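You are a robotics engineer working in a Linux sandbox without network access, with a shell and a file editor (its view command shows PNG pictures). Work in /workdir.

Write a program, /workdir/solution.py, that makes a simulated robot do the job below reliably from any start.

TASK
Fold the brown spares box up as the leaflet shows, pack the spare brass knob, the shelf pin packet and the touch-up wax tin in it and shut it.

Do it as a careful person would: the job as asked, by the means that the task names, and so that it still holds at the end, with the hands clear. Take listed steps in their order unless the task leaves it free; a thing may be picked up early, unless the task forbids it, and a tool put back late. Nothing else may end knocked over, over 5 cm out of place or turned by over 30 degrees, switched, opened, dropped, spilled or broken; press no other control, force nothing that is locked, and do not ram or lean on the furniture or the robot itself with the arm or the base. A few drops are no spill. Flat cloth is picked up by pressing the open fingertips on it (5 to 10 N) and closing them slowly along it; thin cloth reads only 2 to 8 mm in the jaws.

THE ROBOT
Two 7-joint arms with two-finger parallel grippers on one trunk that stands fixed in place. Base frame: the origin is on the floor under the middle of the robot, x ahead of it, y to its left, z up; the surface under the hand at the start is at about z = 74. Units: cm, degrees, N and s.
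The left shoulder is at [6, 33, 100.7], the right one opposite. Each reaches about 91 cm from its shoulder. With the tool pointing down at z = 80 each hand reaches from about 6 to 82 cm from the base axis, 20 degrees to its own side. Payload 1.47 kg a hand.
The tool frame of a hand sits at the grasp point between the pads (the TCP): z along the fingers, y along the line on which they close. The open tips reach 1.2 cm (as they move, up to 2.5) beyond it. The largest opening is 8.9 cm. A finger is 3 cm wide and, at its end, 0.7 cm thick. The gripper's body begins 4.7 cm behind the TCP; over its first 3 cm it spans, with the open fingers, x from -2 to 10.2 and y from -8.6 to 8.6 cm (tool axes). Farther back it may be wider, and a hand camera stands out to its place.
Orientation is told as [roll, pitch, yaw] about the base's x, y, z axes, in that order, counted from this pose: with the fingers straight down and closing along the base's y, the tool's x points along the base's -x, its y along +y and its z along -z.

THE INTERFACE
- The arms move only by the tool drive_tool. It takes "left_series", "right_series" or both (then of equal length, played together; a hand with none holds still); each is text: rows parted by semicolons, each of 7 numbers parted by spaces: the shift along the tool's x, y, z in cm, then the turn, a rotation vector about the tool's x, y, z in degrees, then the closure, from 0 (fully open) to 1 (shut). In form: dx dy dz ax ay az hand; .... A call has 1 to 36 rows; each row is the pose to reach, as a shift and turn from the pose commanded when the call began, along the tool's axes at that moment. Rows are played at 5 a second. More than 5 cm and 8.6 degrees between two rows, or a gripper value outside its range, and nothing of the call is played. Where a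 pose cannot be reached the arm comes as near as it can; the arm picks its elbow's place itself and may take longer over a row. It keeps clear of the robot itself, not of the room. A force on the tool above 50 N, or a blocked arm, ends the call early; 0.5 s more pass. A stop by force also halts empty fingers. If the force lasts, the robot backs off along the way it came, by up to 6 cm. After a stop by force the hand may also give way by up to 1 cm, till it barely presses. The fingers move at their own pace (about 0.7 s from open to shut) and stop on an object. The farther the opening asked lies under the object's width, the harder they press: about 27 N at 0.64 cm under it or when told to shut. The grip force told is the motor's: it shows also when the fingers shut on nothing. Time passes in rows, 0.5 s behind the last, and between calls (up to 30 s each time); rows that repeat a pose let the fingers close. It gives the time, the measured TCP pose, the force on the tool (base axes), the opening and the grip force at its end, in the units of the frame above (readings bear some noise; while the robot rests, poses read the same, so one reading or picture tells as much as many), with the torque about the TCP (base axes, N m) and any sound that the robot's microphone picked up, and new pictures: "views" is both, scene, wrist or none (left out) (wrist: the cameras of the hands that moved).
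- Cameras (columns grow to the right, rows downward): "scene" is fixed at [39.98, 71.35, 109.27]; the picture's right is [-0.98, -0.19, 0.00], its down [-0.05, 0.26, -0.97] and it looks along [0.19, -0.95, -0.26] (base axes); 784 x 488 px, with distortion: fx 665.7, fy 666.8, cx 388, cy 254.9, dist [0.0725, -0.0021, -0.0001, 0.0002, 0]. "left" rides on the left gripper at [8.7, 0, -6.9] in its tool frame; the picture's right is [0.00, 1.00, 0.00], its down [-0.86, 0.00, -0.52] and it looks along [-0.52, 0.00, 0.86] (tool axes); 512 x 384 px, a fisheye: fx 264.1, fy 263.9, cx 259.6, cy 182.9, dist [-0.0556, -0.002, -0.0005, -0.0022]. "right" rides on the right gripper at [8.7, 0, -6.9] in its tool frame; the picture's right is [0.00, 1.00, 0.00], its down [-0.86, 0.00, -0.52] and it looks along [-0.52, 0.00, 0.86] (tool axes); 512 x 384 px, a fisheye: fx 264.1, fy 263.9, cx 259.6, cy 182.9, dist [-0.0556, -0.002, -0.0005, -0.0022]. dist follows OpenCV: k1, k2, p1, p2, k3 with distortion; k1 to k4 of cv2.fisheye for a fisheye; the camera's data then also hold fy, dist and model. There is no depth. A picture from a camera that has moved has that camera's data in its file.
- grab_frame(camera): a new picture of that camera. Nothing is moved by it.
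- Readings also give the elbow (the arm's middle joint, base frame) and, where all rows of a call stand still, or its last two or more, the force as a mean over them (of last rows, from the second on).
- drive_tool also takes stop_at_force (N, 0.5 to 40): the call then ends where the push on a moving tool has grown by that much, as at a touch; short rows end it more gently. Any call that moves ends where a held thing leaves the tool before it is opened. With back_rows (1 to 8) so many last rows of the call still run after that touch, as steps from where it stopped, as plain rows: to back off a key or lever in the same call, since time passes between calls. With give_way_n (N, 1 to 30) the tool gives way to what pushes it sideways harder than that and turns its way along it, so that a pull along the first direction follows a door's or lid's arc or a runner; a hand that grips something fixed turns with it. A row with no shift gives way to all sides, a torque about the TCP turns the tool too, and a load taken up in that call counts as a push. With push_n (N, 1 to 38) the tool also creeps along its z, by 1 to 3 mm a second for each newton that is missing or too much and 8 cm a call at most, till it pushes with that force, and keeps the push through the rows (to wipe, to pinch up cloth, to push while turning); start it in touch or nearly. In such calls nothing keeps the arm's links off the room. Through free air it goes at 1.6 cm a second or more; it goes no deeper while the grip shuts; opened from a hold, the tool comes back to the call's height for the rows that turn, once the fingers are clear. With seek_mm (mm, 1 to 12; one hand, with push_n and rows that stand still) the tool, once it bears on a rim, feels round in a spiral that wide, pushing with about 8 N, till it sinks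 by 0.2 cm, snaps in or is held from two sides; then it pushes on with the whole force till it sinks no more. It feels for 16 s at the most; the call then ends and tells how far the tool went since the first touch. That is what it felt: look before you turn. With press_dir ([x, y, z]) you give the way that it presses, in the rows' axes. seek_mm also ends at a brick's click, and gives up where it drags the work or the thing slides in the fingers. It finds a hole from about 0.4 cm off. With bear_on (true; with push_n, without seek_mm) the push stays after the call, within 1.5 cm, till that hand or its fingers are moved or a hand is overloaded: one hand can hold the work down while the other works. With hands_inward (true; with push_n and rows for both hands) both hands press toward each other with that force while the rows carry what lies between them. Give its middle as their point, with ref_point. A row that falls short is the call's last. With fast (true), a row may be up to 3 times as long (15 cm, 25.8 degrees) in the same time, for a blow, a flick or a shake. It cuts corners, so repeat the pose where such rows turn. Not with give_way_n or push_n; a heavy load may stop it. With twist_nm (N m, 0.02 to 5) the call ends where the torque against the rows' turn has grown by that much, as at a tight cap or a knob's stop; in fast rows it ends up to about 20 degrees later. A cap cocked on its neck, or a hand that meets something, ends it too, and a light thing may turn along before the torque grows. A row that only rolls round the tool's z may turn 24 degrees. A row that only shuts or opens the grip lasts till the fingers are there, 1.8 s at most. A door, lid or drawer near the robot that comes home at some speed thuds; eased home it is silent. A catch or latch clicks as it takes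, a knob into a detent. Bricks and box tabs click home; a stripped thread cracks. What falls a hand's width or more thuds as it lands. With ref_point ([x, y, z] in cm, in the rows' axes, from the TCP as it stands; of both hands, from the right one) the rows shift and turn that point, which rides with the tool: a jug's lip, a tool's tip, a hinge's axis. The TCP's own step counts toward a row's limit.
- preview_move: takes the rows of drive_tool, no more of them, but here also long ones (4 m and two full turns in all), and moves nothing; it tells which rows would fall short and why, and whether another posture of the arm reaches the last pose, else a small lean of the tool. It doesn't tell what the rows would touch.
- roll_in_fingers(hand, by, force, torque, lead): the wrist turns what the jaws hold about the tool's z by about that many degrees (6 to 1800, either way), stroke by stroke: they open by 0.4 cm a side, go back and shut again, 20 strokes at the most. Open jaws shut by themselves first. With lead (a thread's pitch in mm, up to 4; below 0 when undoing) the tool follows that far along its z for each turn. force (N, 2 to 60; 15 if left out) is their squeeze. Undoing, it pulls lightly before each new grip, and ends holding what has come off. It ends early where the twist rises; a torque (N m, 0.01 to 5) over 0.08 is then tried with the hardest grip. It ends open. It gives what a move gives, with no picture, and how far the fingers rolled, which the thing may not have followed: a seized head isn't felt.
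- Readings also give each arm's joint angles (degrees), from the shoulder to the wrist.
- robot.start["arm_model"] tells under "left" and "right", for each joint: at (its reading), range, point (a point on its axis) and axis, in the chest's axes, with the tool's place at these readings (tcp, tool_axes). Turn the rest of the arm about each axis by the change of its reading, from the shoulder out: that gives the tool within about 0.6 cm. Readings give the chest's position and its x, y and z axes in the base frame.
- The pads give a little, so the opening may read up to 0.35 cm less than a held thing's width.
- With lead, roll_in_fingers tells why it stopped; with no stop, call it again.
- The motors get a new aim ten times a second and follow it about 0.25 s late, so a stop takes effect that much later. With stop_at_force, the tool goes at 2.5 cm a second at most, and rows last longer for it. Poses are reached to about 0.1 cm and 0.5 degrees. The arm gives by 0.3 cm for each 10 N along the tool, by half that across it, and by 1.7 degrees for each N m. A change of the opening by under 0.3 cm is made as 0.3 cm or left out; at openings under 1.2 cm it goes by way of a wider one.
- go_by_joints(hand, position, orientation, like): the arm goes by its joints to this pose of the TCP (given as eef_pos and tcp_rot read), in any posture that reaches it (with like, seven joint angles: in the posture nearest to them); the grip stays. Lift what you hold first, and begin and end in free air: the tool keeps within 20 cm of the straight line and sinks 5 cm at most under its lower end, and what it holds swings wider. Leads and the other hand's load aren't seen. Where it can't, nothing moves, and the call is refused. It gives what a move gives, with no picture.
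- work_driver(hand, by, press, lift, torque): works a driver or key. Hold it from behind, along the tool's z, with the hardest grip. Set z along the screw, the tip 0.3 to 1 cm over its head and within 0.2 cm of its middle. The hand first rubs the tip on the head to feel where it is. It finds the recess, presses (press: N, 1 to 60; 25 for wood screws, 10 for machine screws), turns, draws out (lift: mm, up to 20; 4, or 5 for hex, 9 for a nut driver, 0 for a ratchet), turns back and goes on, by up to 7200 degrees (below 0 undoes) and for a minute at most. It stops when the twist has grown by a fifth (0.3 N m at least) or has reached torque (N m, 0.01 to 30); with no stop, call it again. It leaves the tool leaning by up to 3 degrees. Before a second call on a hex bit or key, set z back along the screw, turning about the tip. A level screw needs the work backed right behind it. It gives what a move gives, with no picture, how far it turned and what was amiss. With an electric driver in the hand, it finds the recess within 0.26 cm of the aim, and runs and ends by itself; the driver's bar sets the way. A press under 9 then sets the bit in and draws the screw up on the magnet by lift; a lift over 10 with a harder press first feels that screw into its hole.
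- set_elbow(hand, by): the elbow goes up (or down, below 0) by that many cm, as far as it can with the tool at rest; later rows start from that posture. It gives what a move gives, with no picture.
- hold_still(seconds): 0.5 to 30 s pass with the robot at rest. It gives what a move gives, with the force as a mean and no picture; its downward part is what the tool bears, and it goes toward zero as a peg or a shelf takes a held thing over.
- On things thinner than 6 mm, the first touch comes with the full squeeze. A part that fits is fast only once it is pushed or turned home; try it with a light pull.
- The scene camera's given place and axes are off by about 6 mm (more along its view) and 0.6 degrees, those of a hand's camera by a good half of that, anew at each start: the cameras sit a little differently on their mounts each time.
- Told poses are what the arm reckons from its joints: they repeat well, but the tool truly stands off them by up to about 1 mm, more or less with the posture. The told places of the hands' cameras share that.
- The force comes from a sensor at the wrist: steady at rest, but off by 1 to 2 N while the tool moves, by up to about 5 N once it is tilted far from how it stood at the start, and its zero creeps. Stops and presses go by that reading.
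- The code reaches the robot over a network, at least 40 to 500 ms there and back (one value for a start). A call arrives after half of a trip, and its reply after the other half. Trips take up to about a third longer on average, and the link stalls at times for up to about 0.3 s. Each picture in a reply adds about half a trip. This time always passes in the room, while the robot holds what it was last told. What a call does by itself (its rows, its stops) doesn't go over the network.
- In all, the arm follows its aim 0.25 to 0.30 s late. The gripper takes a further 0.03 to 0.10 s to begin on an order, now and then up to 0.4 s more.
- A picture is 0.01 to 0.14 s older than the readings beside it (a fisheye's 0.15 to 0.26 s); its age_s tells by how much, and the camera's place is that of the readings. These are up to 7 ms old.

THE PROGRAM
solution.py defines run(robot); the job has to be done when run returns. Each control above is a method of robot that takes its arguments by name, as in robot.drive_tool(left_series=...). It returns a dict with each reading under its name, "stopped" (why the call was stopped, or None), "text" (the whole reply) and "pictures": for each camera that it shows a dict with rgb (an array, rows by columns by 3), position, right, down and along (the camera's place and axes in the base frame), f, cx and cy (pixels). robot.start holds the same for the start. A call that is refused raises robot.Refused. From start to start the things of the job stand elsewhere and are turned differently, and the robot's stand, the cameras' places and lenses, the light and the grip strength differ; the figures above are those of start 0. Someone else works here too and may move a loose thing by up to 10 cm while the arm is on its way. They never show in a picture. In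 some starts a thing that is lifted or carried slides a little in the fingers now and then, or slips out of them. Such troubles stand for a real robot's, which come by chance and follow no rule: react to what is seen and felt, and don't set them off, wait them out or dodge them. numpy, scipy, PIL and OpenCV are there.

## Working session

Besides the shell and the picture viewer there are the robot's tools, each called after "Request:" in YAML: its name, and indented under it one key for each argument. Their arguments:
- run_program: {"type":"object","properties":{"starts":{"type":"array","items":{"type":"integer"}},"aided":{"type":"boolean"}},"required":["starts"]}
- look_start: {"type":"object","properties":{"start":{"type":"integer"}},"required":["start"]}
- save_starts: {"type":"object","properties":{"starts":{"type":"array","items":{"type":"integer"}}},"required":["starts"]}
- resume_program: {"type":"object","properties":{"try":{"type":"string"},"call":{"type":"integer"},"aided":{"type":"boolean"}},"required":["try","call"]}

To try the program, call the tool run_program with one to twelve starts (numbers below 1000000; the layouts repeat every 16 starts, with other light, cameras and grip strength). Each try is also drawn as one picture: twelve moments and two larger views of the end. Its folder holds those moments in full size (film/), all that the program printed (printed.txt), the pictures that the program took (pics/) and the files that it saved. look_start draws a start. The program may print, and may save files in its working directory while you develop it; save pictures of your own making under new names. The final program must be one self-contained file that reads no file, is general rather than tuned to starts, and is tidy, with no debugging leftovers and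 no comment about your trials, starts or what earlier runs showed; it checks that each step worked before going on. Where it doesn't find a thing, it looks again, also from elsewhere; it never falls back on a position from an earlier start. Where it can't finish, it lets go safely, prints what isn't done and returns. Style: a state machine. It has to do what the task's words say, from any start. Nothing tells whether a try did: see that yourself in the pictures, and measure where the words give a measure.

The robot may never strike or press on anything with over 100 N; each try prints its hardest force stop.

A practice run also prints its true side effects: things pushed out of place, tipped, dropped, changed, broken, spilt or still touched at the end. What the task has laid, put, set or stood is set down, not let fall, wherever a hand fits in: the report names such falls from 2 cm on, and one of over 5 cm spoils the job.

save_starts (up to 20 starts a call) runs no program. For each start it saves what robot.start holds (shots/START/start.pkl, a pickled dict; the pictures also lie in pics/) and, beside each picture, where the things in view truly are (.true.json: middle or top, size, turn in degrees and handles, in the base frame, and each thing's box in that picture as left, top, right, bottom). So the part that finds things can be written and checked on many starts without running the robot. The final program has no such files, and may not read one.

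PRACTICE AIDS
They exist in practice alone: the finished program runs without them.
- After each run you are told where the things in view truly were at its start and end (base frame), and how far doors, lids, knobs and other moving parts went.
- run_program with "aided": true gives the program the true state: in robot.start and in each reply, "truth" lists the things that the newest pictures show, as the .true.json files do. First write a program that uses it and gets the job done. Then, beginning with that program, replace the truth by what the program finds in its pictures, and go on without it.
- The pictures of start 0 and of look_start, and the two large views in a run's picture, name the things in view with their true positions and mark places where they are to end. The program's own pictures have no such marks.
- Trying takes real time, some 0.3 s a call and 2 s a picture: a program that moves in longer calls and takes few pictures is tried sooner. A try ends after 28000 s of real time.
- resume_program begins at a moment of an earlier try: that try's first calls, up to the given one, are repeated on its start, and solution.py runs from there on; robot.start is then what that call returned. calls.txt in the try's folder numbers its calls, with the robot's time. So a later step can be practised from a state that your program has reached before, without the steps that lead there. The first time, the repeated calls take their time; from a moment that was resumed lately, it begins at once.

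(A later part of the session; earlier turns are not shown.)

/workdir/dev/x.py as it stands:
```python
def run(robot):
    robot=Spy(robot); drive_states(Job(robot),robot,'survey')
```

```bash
            room = clearance(around, Frame(place.x, place.y, heading), (-FINGER_HALF, FINGER_HALF), (-half, half))
            twist = abs(wrap(heading - away + 40))
            cost = (max(0, wrist_reach('left', place.origin - R[:, 2], R) - self.REACH) + nod / 60 + (nod > 0) / 2
                    + twist / 400 + 5 * (twist > 115) + (width - spare.width) / 5 - min(room, 0.8)
                    + sum(abs(wrap(heading - tried.heading, 180)) < 25 for tried in self.grasps[name]) / 3)
            choices.append((cost, Grasp(R, heading, nod, width, room)))
        return min(choices, key=lambda choice: choice[0])[1]

    def over(self, place, grasp, z, gap):
        return Frame(place.x, place.y, 0).pose(z * Z, grasp.R, gap)

    def look_for(self, name):
        """Looks where a spare was last seen, and then around the table."""
        places = [self.eyes.spares.get(name), self.eyes.dish]
        places += [Frame(*self.box.to_base([x, y, 0])[:2], 0) for x, y in ((0, -16), (0, -2), (12, -24), (-12, -28), (0, -40))]
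        for k, place in enumerate(filter(None, places)):
            if k or np.linalg.norm(self.arms.tip('left') - place.origin - 11 * Z) > 3:
                if self.arms.tip('left')[2] < TABLE_Z + 10:
                    self.arms.rise('left', 11)
                self.move('left', self.over(place, self.plan_grasp(name, place), 18 if k else 12, OPEN))
            if name in self.eyes.find_spares(self.eyes.view('left')):
                self.log('found', name, self.eyes.spares[name])
                return
        raise Setback(f'the {name} was not found')

    def holding(self):
        return self.arms.aim['left'].gap < 0.6 < self.arms.measured('left').gap - 0.3

    def pick(self, name):
        """Brings the fingers over a spare till it shows where they are, and takes it up."""
        arms = self.arms
        for _ in range(4):
            place = self.eyes.spares[name]
            grasp = self.plan_grasp(name, place)
            slant = FINGER_HALF * sin(grasp.nod)
            self.move('left', self.over(place, grasp, 6.3 + slant, OPEN))
            if name not in self.eyes.find_spares(self.eyes.view('left')):
                self.look_for(name)
            elif np.linalg.norm(self.eyes.spares[name].origin - place.origin) < 0.8:
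                break
        place, low, opening = self.eyes.spares[name], DISH_FLOOR + 0.15 + slant, grasp.width + 1.7
        self.log('pick', name, place, grasp[1:])
        self.grasps[name].append(grasp)
        self.move('left', self.over(place, grasp, 5.6 + slant, opening))
        if arms.drive({'left': self.over(place, grasp, low, opening)}, step=0.5, stop_at_force=4):
            low = arms.tip('left')[2] - TABLE_Z + 0.15
            if low - slant > SPARES[name].height - 0.2:
                raise Setback(f'the fingers met something beside the {name}')
        closing = [self.over(place, grasp, low, gap) for gap in grasp.width + np.array([1.2, 0.6, 0])]
        self.work('left', closing + [closing[-1]._replace(gap=0.4)] * 3)
        self.log('grip', low, arms.measured('left').gap, arms.reply['left_gripper_force'], self.force('left'))
        self.work('left', arms.shifted('left', (2.3 if list(SPARES)[0] in self.packed + [name] else 3.1) * Z), step=0.8, carrying=True)
        if not self.holding():
            raise Setback(f'the {name} is not in the fingers')
        return grasp

    def set_down(self, name, grasp, in_box):
        """Carries a spare low over the table and sets it into its spot in the box; or else in front
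        of the box, where it can be taken again from straight above."""
        spare, arms, held = SPARES[name], self.arms, self.arms.aim['left']
        R = self.box.axes.T @ held.R if grasp.nod else attitude(spare.hand_yaw)
        low, clear = 0.15 + FINGER_HALF * sin(grasp.nod), WALL_TOP + 1
        (_, y, z), porch = self.tip('left'), (spare.spot[0], -13.5)
        spot = spare.spot if in_box else porch

        def at(place, z):
            return self.box.pose([*place, z], R, grasp.width)._replace(gap=held.gap)

        height = z if y < -11 else max(z, clear + low)
        way = [arms.shifted('left', (height - z) * Z)]
        way += [at(porch, height)] if y < -11 or not in_box else []
        way += [at(porch, clear + low)] if y < -11 and in_box else []
        way += [at(spot, clear + low)] if in_box else []
        try:
            self.work('left', way, step=2.5, carrying=True)
            arms.drive({'left': at(spot, low + CARD * in_box - 0.2)}, step=0.45, stop_at_force=3.5, carrying=True)
        finally:
            self.eyes.spares[name] = Frame(*arms.tip('left')[:2], 0)
        self.log('set', self.tip('left'), self.force('left'), arms.measured('left').gap)
        if not self.holding():
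            raise Setback(f'the {name} slipped out of the fingers')
        if in_box and self.tip('left')[2] > 2.2:
            arms.rise('left', clear + low + 1)
            raise Setback(f'the {name} met something on its way into the box')
        gap = arms.measured('left').gap
        self.work('left', [arms.shifted('left', 0 * Z, gap + more) for more in (0, 0.6, 1.2, 1.5)])
        self.work('left', arms.shifted('left', 5 * Z), step=1.7)
        self.move('left', arms.shifted('left', (11 - self.tip('left')[2]) * Z, OPEN))

    # ---- leaflet step 8: shutting the lid

    def lid_hand(self, back, lid, along, slope, gap=OPEN, off=0.0):
        """The right hand with one fingertip on the lid's back and the other beside the far wing."""
        hinge, u, inward = lid_axes(back, lid)
        roll = np.degrees(np.arcsin(2.5 / (gap + 0.2)))
        R = tool_axes(np.array([0, cos(slope), -sin(slope)]),
                      cos(roll) * np.array([0, -sin(slope), -cos(slope)]) + sin(roll) * X)
        finger = finger_toward(R, X)
        return self.box.pose(hinge + along * u - (CARD / 2 + off) * inward - 2.2 * X, R, gap, finger,
                             -FINGER_HALF, 0.2 * finger)

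    def close_wings(self):
        """Brings the lid over the tray, and lowers it with both wings pressed inside the side walls."""
        def stop_hand(x, y, z):
            R = attitude(0, 28)
            return self.box.pose([x, y, z], R, dy=SHUT_HALF * finger_toward(R, Y))

        def wing_hand(slope, x):
            hinge, along, inward = lid_axes(90, 90 - slope)
            return self.box.pose(hinge + 8.5 * along + 2 * inward + x * X, attitude(0, 25, 12), dx=-FINGER_HALF)

        def both(slopes, xs, gaps):
            stations = np.column_stack(np.broadcast_arrays(slopes, xs, gaps))
            self.arms.work({'left': [wing_hand(a, x) for a, x, _ in stations],
                            'right': [self.lid_hand(90, 90 - a, 10, a, gap) for a, _, gap in stations]})
            self.log('lid', stations[-1], self.force('left'), self.force('right'), truth=1)

        if self.fold['lid'] > 52:
            return 'tuck_flap'
        self.move('left', stop_hand(-2, -11, 12))
        self.see('back wall')
        back, lid = self.fold['back wall'], self.fold['lid']
        self.will_bend({'back wall': 90, 'lid': 60})
        self.move('left', stop_hand(-2, -8.5, 4.5))
        self.work('left', stop_hand(-2, -7.4, 4.5), step=0.4)
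        self.move('right', [self.lid_hand(back + 11, lid, 24, 35, off=3), self.lid_hand(back - 2, lid, 18, 50, off=3),
                            self.lid_hand(back - 2, lid, 11.8, 50, off=2)])
        self.work('right', [self.lid_hand(*station, 50) for station in np.linspace((back, lid, 11.8), (90, max(11, lid), 10.9), 8)], step=1.2)
        self.work('right', [self.lid_hand(90, a, along, min(50, 90 - a))
                            for a, along in np.linspace((max(11, lid), 10.9), (44, 10), 8)], step=0.8)
        self.work('left', stop_hand(-2, -9.5, 4.5), step=0.5)
        self.move('left', [stop_hand(10, -12, 8), wing_hand(46, 12)])
        both(46, np.linspace(11, 7.9, 7), np.linspace(OPEN, 5.9, 7))
        for x, gap in ((7.5, 5.3), (7.3, 4.9)):
            both([46] * 3, x, gap)
            both(np.linspace(44, 35, 6), x, gap)
            if self.force('right')[2] < 7:
                break
        else:
            raise Setback('a wing stands on its side wall')
        both(np.linspace(33, 25, 5), np.linspace(x, 7.6, 5), np.linspace(gap, 5.6, 5))
        both(25, np.linspace(8, 11, 6), np.linspace(6.1, OPEN, 6))
        self.arms.travel({'left': self.arms.shifted('left', self.box.axes @ [0, -5, 8]),
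                          'right': self.arms.shifted('right', self.box.axes @ [0, 4, 6])})
        self.fold, self.unseen = Counter({**self.fold, **dict.fromkeys(WINGS, 88)}), ['lid']
        self.move('left', self.box.pose([0, -15, 15], attitude(90, 30), OPEN))
        self.see()
        self.expect('lid', 52)
        return 'tuck_flap'

    def tuck_flap(self):
        """Bends the flap in and lowers the lid, while the right fingers back the box."""
        def backing(y, z):
            return self.box.pose([0, y, z], attitude(90, -28), 7, dx=-FINGER_HALF)

        def straddle(slope, flap, off=0.0, lift=0.0):
            hinge, along, inward = lid_axes(90, 90 - slope)
            down, inside = cos(flap) * along + sin(flap) * inward, cos(flap) * inward - sin(flap) * along
            on_lid = hinge + 10.3 * along - (CARD / 2 + lift) * inward
            on_flap = hinge + LID_LENGTH * along + 2.4 * down - CARD / 2 * inside
            span = on_lid - on_flap
            R = tool_axes(-X, np.cross(unit(span), X))
            finger = finger_toward(R, -span)
            return self.box.pose(on_flap + (0.15 - off) * R[:, 2], R, np.linalg.norm(span) - 0.2, finger, dy=0.1 * finger)

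        slope, flap = 90 - self.fold['lid'], 45
        self.will_bend({'lid': 90})
        self.move('right', backing(11, 12))
        self.move('right', backing(9.5, 4.2))
        self.work('right', backing(BACK_HINGE + 0.05, 4.2), step=0.4)
        if slope > 17:
            self.move('left', straddle(slope, flap, 4, 1.5))
            self.move('left', straddle(slope, flap, 0.5, 1.5))
            self.work('left', [straddle(slope - 4 * t, flap + (107 - flap) * t, 0, 1.5 * (1 - t))
                               for t in np.linspace(0, 1, 12)], step=0.6)
            self.log('folded', self.force('left'), self.force('right'), truth=1)
            self.work('left', [straddle(a, 107) for a in np.linspace(slope - 4, 13, 10)], step=0.6)
            self.log('in', self.force('left'), self.force('right'), truth=1)
            self.work('left', [straddle(13, 85), straddle(13, 85, 4)], step=1)
        self.fold['lid flap'] = 89
        self.move('left', self.box.pose([0, -5.8, 10.5], attitude(90)))
        self.work('left', self.box.pose([0, -5.8, WALL_TOP + 0.3], attitude(90)), step=0.6)
        self.push('left', -Z, 12, rows=8)
        self.log('pressed', self.force('left'), self.force('right'), self.tip('left'), truth=1)
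        self.work('right', backing(9.5, 4.2), step=0.5)
        self.arms.rise('left', 12)
        self.move('right', backing(13, 14))
        self.move('left', self.box.pose([0, -12, 14], attitude(90, 30), OPEN))
        self.see()
        self.expect('lid', 86)
        self.park('left')
        self.park('right')
        return None


def run(robot):
    Job(robot).run()
E
python - <<'E'
h=open('/workdir/src/1_head.py').read()
h=h.replace("from itertools","from contextlib import suppress\nfrom itertools")
h=h.replace("Pose = namedtuple('Pose', 'p R gap')","Pose = namedtuple('Pose', 'p R gap')\nGrasp = namedtuple('Grasp', 'R heading nod width room')")
open('/workdir/src/1_head.py','w').write(h)
s=open('/workdir/src/4a_fit.py').read()
s=s.replace("fold = best_angles(pictures, box, fold, {name: range(0, 124, 2)})","fold = best_angles(pictures, box, fold, {name: range(0, most[name], 2)})")
s=s.replace("""    if jointly:
        fold = best_angles(pictures, box, fold, dict.fromkeys(panels, range(0, 106, 5)))""","""    most = {name: int(fold[name]) + 25 for name in panels}
    if jointly:
        fold = best_angles(pictures, box, fold, {name: range(0, most[name], 5) for name in panels[:2]})""")
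s=s.replace("""    parts = [edge_support(pictures, box, fold, names) for names in (PANELS, *map(borne_by, panels))]
    return box, fold, min((part.sum() + 3) / (len(part) + 6) for part in parts)""","""    support = edge_support(pictures, box, fold)
    return box, fold, (support.sum() + 5) / (len(support) + 10)""")
open('/workdir/src/4a_fit.py','w').write(s)
s=open('/workdir/src/4b_eyes.py').read()
s=s.replace("jointly=len(panels) == 2","jointly=len(panels) > 1")
a=s.index("    def calibrate"); b=s.index("    def map_table")
s=s[:a]+'''    def calibrate(self, pictures, box):
        """Corrects the cameras' mounts from pictures that show the flat blank from several sides."""
        mounts = dict(self.mounts)
        box, flat = refine(pictures, box, Counter(), {}, (6, 3, 1.5, 1.2), mounts)
        if edge_support(pictures, box, flat).mean() < 0.8:
            raise Setback('the pictures of the blank do not agree')
        self.mounts = mounts
        return box

'''+s[b:]
open('/workdir/src/4b_eyes.py','w').write(s)
E
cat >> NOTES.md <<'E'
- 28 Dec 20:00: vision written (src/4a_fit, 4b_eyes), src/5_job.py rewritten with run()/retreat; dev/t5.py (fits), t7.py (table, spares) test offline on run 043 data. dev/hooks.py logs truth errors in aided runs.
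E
```

```text
(no output)
```

```bash
cd /workdir && ls -la . src dev && cat mk.sh && wc -l src/* dev/*.py
```

```text
.:
total 100
drwxr-xr-x  9 agent agent  4096 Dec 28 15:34 .
drwxr-xr-x 22 root  root   4096 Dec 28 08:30 ..
drwxr-xr-x  2 agent agent  4096 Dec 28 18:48 dev
-rw-r--r--  1 agent agent   112 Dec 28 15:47 mk.sh
drwxr-xr-x  2 agent agent  4096 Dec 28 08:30 pics
drwxr-xr-x 58 agent agent  4096 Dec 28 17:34 runs
drwxr-xr-x 18 agent agent  4096 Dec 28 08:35 shots
-rw-r--r--  1 agent agent 52311 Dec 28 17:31 solution.py
drwxr-xr-x  2 agent agent  4096 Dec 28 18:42 src
drwxr-xr-x  3 agent agent  4096 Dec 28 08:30 start0
drwxr-xr-x  2 agent agent  4096 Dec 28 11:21 v

dev:
total 156
drwxr-xr-x 2 agent agent  4096 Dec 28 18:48 .
drwxr-xr-x 9 agent agent  4096 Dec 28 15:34 ..
-rw-r--r-- 1 agent agent 33527 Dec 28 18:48 5_job_v1.py
-rw-r--r-- 1 agent agent  1312 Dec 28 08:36 base0.py
-rw-r--r-- 1 agent agent  6090 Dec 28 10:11 base1.py
-rw-r--r-- 1 agent agent  7215 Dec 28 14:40 base2.py
-rw-r--r-- 1 agent agent  1671 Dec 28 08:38 cam.py
-rw-r--r-- 1 agent agent  4287 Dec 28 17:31 dry.py
-rw-r--r-- 1 agent agent  2287 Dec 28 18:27 hooks.py
-rw-r--r-- 1 agent agent  1614 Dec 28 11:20 kin.py
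-rw-r--r-- 1 agent agent 12054 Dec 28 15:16 steps.py
-rw-r--r-- 1 agent agent 12054 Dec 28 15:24 steps_v1.py
-rw-r--r-- 1 agent agent  1053 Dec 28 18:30 t.py
-rw-r--r-- 1 agent agent  1628 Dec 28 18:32 t2.py
-rw-r--r-- 1 agent agent  1181 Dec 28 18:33 t3.py
-rw-r--r-- 1 agent agent   505 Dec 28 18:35 t4.py
-rw-r--r-- 1 agent agent  1174 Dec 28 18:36 t5.py
-rw-r--r-- 1 agent agent   470 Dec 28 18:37 t6.py
-rw-r--r-- 1 agent agent  1439 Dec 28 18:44 t7.py
-rw-r--r-- 1 agent agent  1734 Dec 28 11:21 top.py
-rw-r--r-- 1 agent agent  4879 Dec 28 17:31 truth_eyes.py
-rw-r--r-- 1 agent agent  1296 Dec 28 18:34 vis.py
-rw-r--r-- 1 agent agent    78 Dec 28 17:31 x.py

src:
total 96
drwxr-xr-x 2 agent agent  4096 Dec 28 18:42 .
drwxr-xr-x 9 agent agent  4096 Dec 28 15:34 ..
-rw-r--r-- 1 agent agent  3306 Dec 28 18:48 1_head.py
-rw-r--r-- 1 agent agent  6552 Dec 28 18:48 2_arms.py
-rw-r--r-- 1 agent agent  5124 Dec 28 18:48 3_box.py
-rw-r--r-- 1 agent agent 13730 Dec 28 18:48 4a_fit.py
-rw-r--r-- 1 agent agent  5485 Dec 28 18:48 4b_eyes.py
-rw-r--r-- 1 agent agent 43375 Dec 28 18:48 5_job.py
cat src/1_head.py src/2_arms.py src/3_box.py dev/truth_eyes.py src/5_job.py dev/hooks.py dev/x.py > solution.py
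   106 src/1_head.py
   137 src/2_arms.py
   107 src/3_box.py
   253 src/4a_fit.py
   103 src/4b_eyes.py
   855 src/5_job.py
   671 dev/5_job_v1.py
    25 dev/base0.py
   102 dev/base1.py
   112 dev/base2.py
    37 dev/cam.py
    65 dev/dry.py
    42 dev/hooks.py
    28 dev/kin.py
   159 dev/steps.py
   159 dev/steps_v1.py
    15 dev/t.py
    27 dev/t2.py
    21 dev/t3.py
     8 dev/t4.py
    17 dev/t5.py
     9 dev/t6.py
    23 dev/t7.py
    23 dev/top.py
    61 dev/truth_eyes.py
    22 dev/vis.py
     2 dev/x.py
  3189 total
```

```bash
cd /workdir && cat src/1_head.py src/2_arms.py
```

```text
"""Folds the spares box as its leaflet shows, packs the three spares in it and shuts it.

Units are cm, degrees and N. Most poses are given in the box frame: its origin lies on the
table under the middle of the box's floor, X points to the near side wall, Y to the lid, Z up.
"""
from collections import Counter, namedtuple
from contextlib import suppress
from itertools import product

import cv2
import numpy as np
from scipy.ndimage import maximum_filter
from scipy.spatial.transform import Rotation

HANDS = ('left', 'right')
X, Y, Z = np.eye(3)
TOOL_DOWN = np.diag([-1.0, 1.0, -1.0])
OPEN = 8.88
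FINGER_HALF = 1.5       # half a finger's width
SHUT_HALF = 0.53        # half the thickness of the two shut fingertips
SHOULDER = {'left': np.array([6, 33, 100.7]), 'right': np.array([6, -33, 100.7])}
TABLE_Z = 74.0

Pose = namedtuple('Pose', 'p R gap')
Grasp = namedtuple('Grasp', 'R heading nod width room')


class Setback(Exception):
    """A step did not work."""


# ---------------------------------------------------------------- geometry

def cos(a):
    return np.cos(np.radians(a))


def sin(a):
    return np.sin(np.radians(a))


def unit(v):
    return np.asarray(v, float) / np.linalg.norm(v)


def turn(axis, angle):
    """Rotation matrix about a unit axis."""
    k = np.cross(np.eye(3), axis)
    return np.eye(3) + sin(angle) * k + (1 - cos(angle)) * k @ k


def angle_between(a, b):
    return np.degrees(np.arccos(np.clip((np.trace(a.T @ b) - 1) / 2, -1, 1)))


def wrap(angle, period=360):
    return (angle + period / 2) % period - period / 2


def attitude(yaw=0, lean=0, nod=0):
    """Tool axes with the fingers down and the camera at `yaw` from X; the hand then leans
    toward -Y by `lean` and toward X by `nod`."""
    return turn(Y, nod) @ turn(X, lean) @ turn(Z, yaw + 180) @ TOOL_DOWN


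def tool_axes(x, z):
    return np.column_stack([x, np.cross(z, x), z])


def finger_toward(R, direction):
    """Which finger (+1 or -1 along the tool's y) lies toward a direction."""
    return 1 if R[:, 1] @ direction > 0 else -1


def tip_length(gap):
    """How far the fingertips reach beyond the TCP; they swing forward as they shut."""
    return np.sqrt(5.5 ** 2 - (3.5465 - (OPEN - gap) / 2) ** 2) - 3.0039


def wrist_reach(hand, tcp, R):
    """How far the arm's wrist joint is from its shoulder with the tool in this pose."""
    flange = tcp - 24.6 * R[:, 2] - SHOULDER[hand]
    along = flange @ R[:, 2]
    return np.hypot(along, np.linalg.norm(flange - along * R[:, 2]) - 7.6)


class Frame:
    """A frame that lies on the table."""

    def __init__(self, x, y, yaw):
        self.x, self.y, self.yaw = x, y, yaw
        self.origin = np.array([x, y, TABLE_Z])
        self.axes = turn(Z, yaw)

    def to_base(self, points):
        return self.origin + np.asarray(points, float) @ self.axes.T

    def from_base(self, points):
        return (np.asarray(points, float) - self.origin) @ self.axes

    def pose(self, tip, R, gap=0, finger=0, dx=0, dy=0):
        """The tool pose that puts a point of the fingertips at `tip`: the middle between them,
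        or the inner face of one finger, shifted by dx and dy along the tool's axes."""
        R = self.axes @ R
        return Pose(self.to_base(tip) - R @ [dx, finger * gap / 2 + dy, tip_length(gap)], R, gap)


# ---------------------------------------------------------------- the arms

class Arms:
    """Turns lists of poses into drive_tool rows, and keeps track of what was commanded."""

    LOWEST_YAW = {'left': -45, 'right': -315}       # each wrist turns one round from here
    GIVE = np.array([0.018, 0.018, 0.035])          # cm per N along the tool's axes

    def __init__(self, robot):
        self.robot = robot
        self.reply = robot.start
        self.aim = {hand: self.measured(hand) for hand in HANDS}
        self.zero = {hand: np.zeros(3) for hand in HANDS}
        self.clicks = 0

    def measured(self, hand):
        R = Rotation.from_euler('xyz', self.reply[hand + '_tcp_rot'], degrees=True).as_matrix()
        return Pose(np.array(self.reply[hand + '_eef_pos']), R @ TOOL_DOWN,
                    self.reply[hand + '_finger_gap'])

    def force(self, hand):
        return np.array(self.reply[hand + '_ft_force']) - self.zero[hand]

    def tip(self, hand, finger=0, dx=0):
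        p, R, gap = self.measured(hand)
        return p + R @ [dx, finger * gap / 2, tip_length(gap)]

    def shifted(self, hand, by, gap=None):
        p, R, held = self.aim[hand]
        return Pose(p + by, R, held if gap is None else gap)

    def swing_and_yaw(self, hand, R):
        """Splits an attitude into the tool's tilt and its yaw within the wrist's range."""
        axis = np.cross(-Z, R[:, 2])
        size = np.linalg.norm(axis)
        swing = axis / max(size, 1e-9) * np.arctan2(size, -R[2, 2])
        flat = Rotation.from_rotvec(-swing).as_matrix() @ R @ TOOL_DOWN
        yaw, low = np.degrees(np.arctan2(flat[1, 0], flat[0, 0])), self.LOWEST_YAW[hand]
        return np.array([*np.degrees(swing[:2]), (yaw - low) % 360 + low])

    def rows(self, hand, way, step, turn_step):
        """Fills in the poses between those of a way."""
        def attitude_of(a):
            swing = Rotation.from_rotvec([a[0], a[1], 0], degrees=True).as_matrix()
            return swing @ turn(Z, a[2]) @ TOOL_DOWN

        rows, last = [], self.aim[hand]
        for pose in [way] if isinstance(way, Pose) else way:
            a, b = self.swing_and_yaw(hand, last.R), self.swing_and_yaw(hand, pose.R)
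            spin = np.linalg.norm((b - a)[:2]) + abs((b - a)[2])
            n = int(max(1, np.ceil(np.linalg.norm(pose.p - last.p) / step), np.ceil(spin / turn_step)))
            rows += [Pose(last.p + t * (pose.p - last.p), attitude_of(a + t * (b - a)),
                          last.gap + t * (pose.gap - last.gap)) for t in np.arange(1, n + 1) / n]
            last = pose
        return rows

    def series(self, hand, rows):
        p0, R0, _ = self.aim[hand]
        closure = lambda gap: np.interp(gap, [0, 0.8, 2.21, 4.4, 6.69, OPEN], [1, 0.9, 0.75, 0.5, 0.25, 0])
        numbers = ([*R0.T @ (p - p0), *Rotation.from_matrix(R0.T @ R).as_rotvec(degrees=True), closure(gap)]
                   for p, R, gap in rows)
        return ';'.join(' '.join(f'{v:.4f}' for v in row) for row in numbers)

    def take(self, reply):
        self.reply = reply
        self.clicks += reply['text'].count('click')

    def drive(self, ways, step=3.5, turn_step=8.0, carrying=False, **options):
        """Plays a way (a pose or a list of poses) for each hand named; tells why it was stopped.
        Card that slides off a finger stops a call like a lost load, and then the way goes on."""
        ways = {hand: self.rows(hand, way, step, turn_step) for hand, way in ways.items()}
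        count = max(map(len, ways.values()))
        ways = {hand: rows + rows[-1:] * (count - len(rows)) for hand, rows in ways.items()}
        first = 0
        while first < count:
            end = min(count, first + 36)
            while any(angle_between(self.aim[hand].R, pose.R) > 165
                      for hand in ways for pose in ways[hand][first:end]):
                end -= 1
            series = {hand + '_series': self.series(hand, ways[hand][first:end]) for hand in ways}
            self.take(self.robot.drive_tool(**series, views='none', **options))
            stopped = self.reply['stopped']
            for hand in ways:
                last = ways[hand][end - 1]
                self.aim[hand] = self.measured(hand)._replace(gap=last.gap) if stopped else last
            if stopped and 'left the tool' in stopped and not carrying:
                first += max(1, int(stopped.split('row ')[1].split()[0].strip(':,')) - 1)
            elif stopped:
                return stopped
            else:
                first = end
        return None

    def work(self, ways, **options):
        """A move in touch with the card, which has to run to its end."""
        stopped = self.drive(ways, **options)
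        if stopped:
            raise Setback(f'a move was stopped: {stopped}')

    def travel(self, ways, **options):
        """A move that ends in free air, where the aim and the force's zero are taken anew."""
        self.work(ways, **options)
        for hand in ways:
            self.settle(hand)

    def settle(self, hand):
        self.aim[hand] = self.measured(hand)._replace(gap=self.aim[hand].gap)
        self.zero[hand] = np.array(self.reply[hand + '_ft_force'])

    def press(self, hand, direction, force, way=None, rows=5, **options):
        """Keeps up a push along a direction, on the spot or along a way."""
        aim = self.aim[hand]
        self.work({hand: way or [aim] * rows}, push_n=force,
                  press_dir=list(aim.R.T @ unit(direction)), **options)
        p, R, _ = self.measured(hand)
        self.aim[hand] = self.aim[hand]._replace(p=p - R @ (self.GIVE * (R.T @ self.force(hand))))

    def bear_down(self, hand, force):
        """Leaves a hand pressing straight down, without the side force that its give brings."""
        self.press(hand, -Z, 0.4 * force, bear_on=True)
        for gain in (0.068, 0.045):
            relief = self.shifted(hand, gain * self.force(hand) * [1, 1, 0])
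            self.press(hand, -Z, force, [relief] * 5, bear_on=True)

    def rise(self, hand, height, gap=None):
        lift = max(0.1, TABLE_Z + height - self.tip(hand)[2])
        self.travel({hand: self.shifted(hand, lift * Z, gap)})

    def repose(self, hand, pose, like):
        rpy = Rotation.from_matrix(pose.R @ TOOL_DOWN).as_euler('xyz', degrees=True)
        self.take(self.robot.go_by_joints(hand=hand, position=pose.p.tolist(), orientation=rpy.tolist(), like=like))
        self.settle(hand)

    def wait(self, seconds):
        self.take(self.robot.hold_still(seconds=seconds))
```

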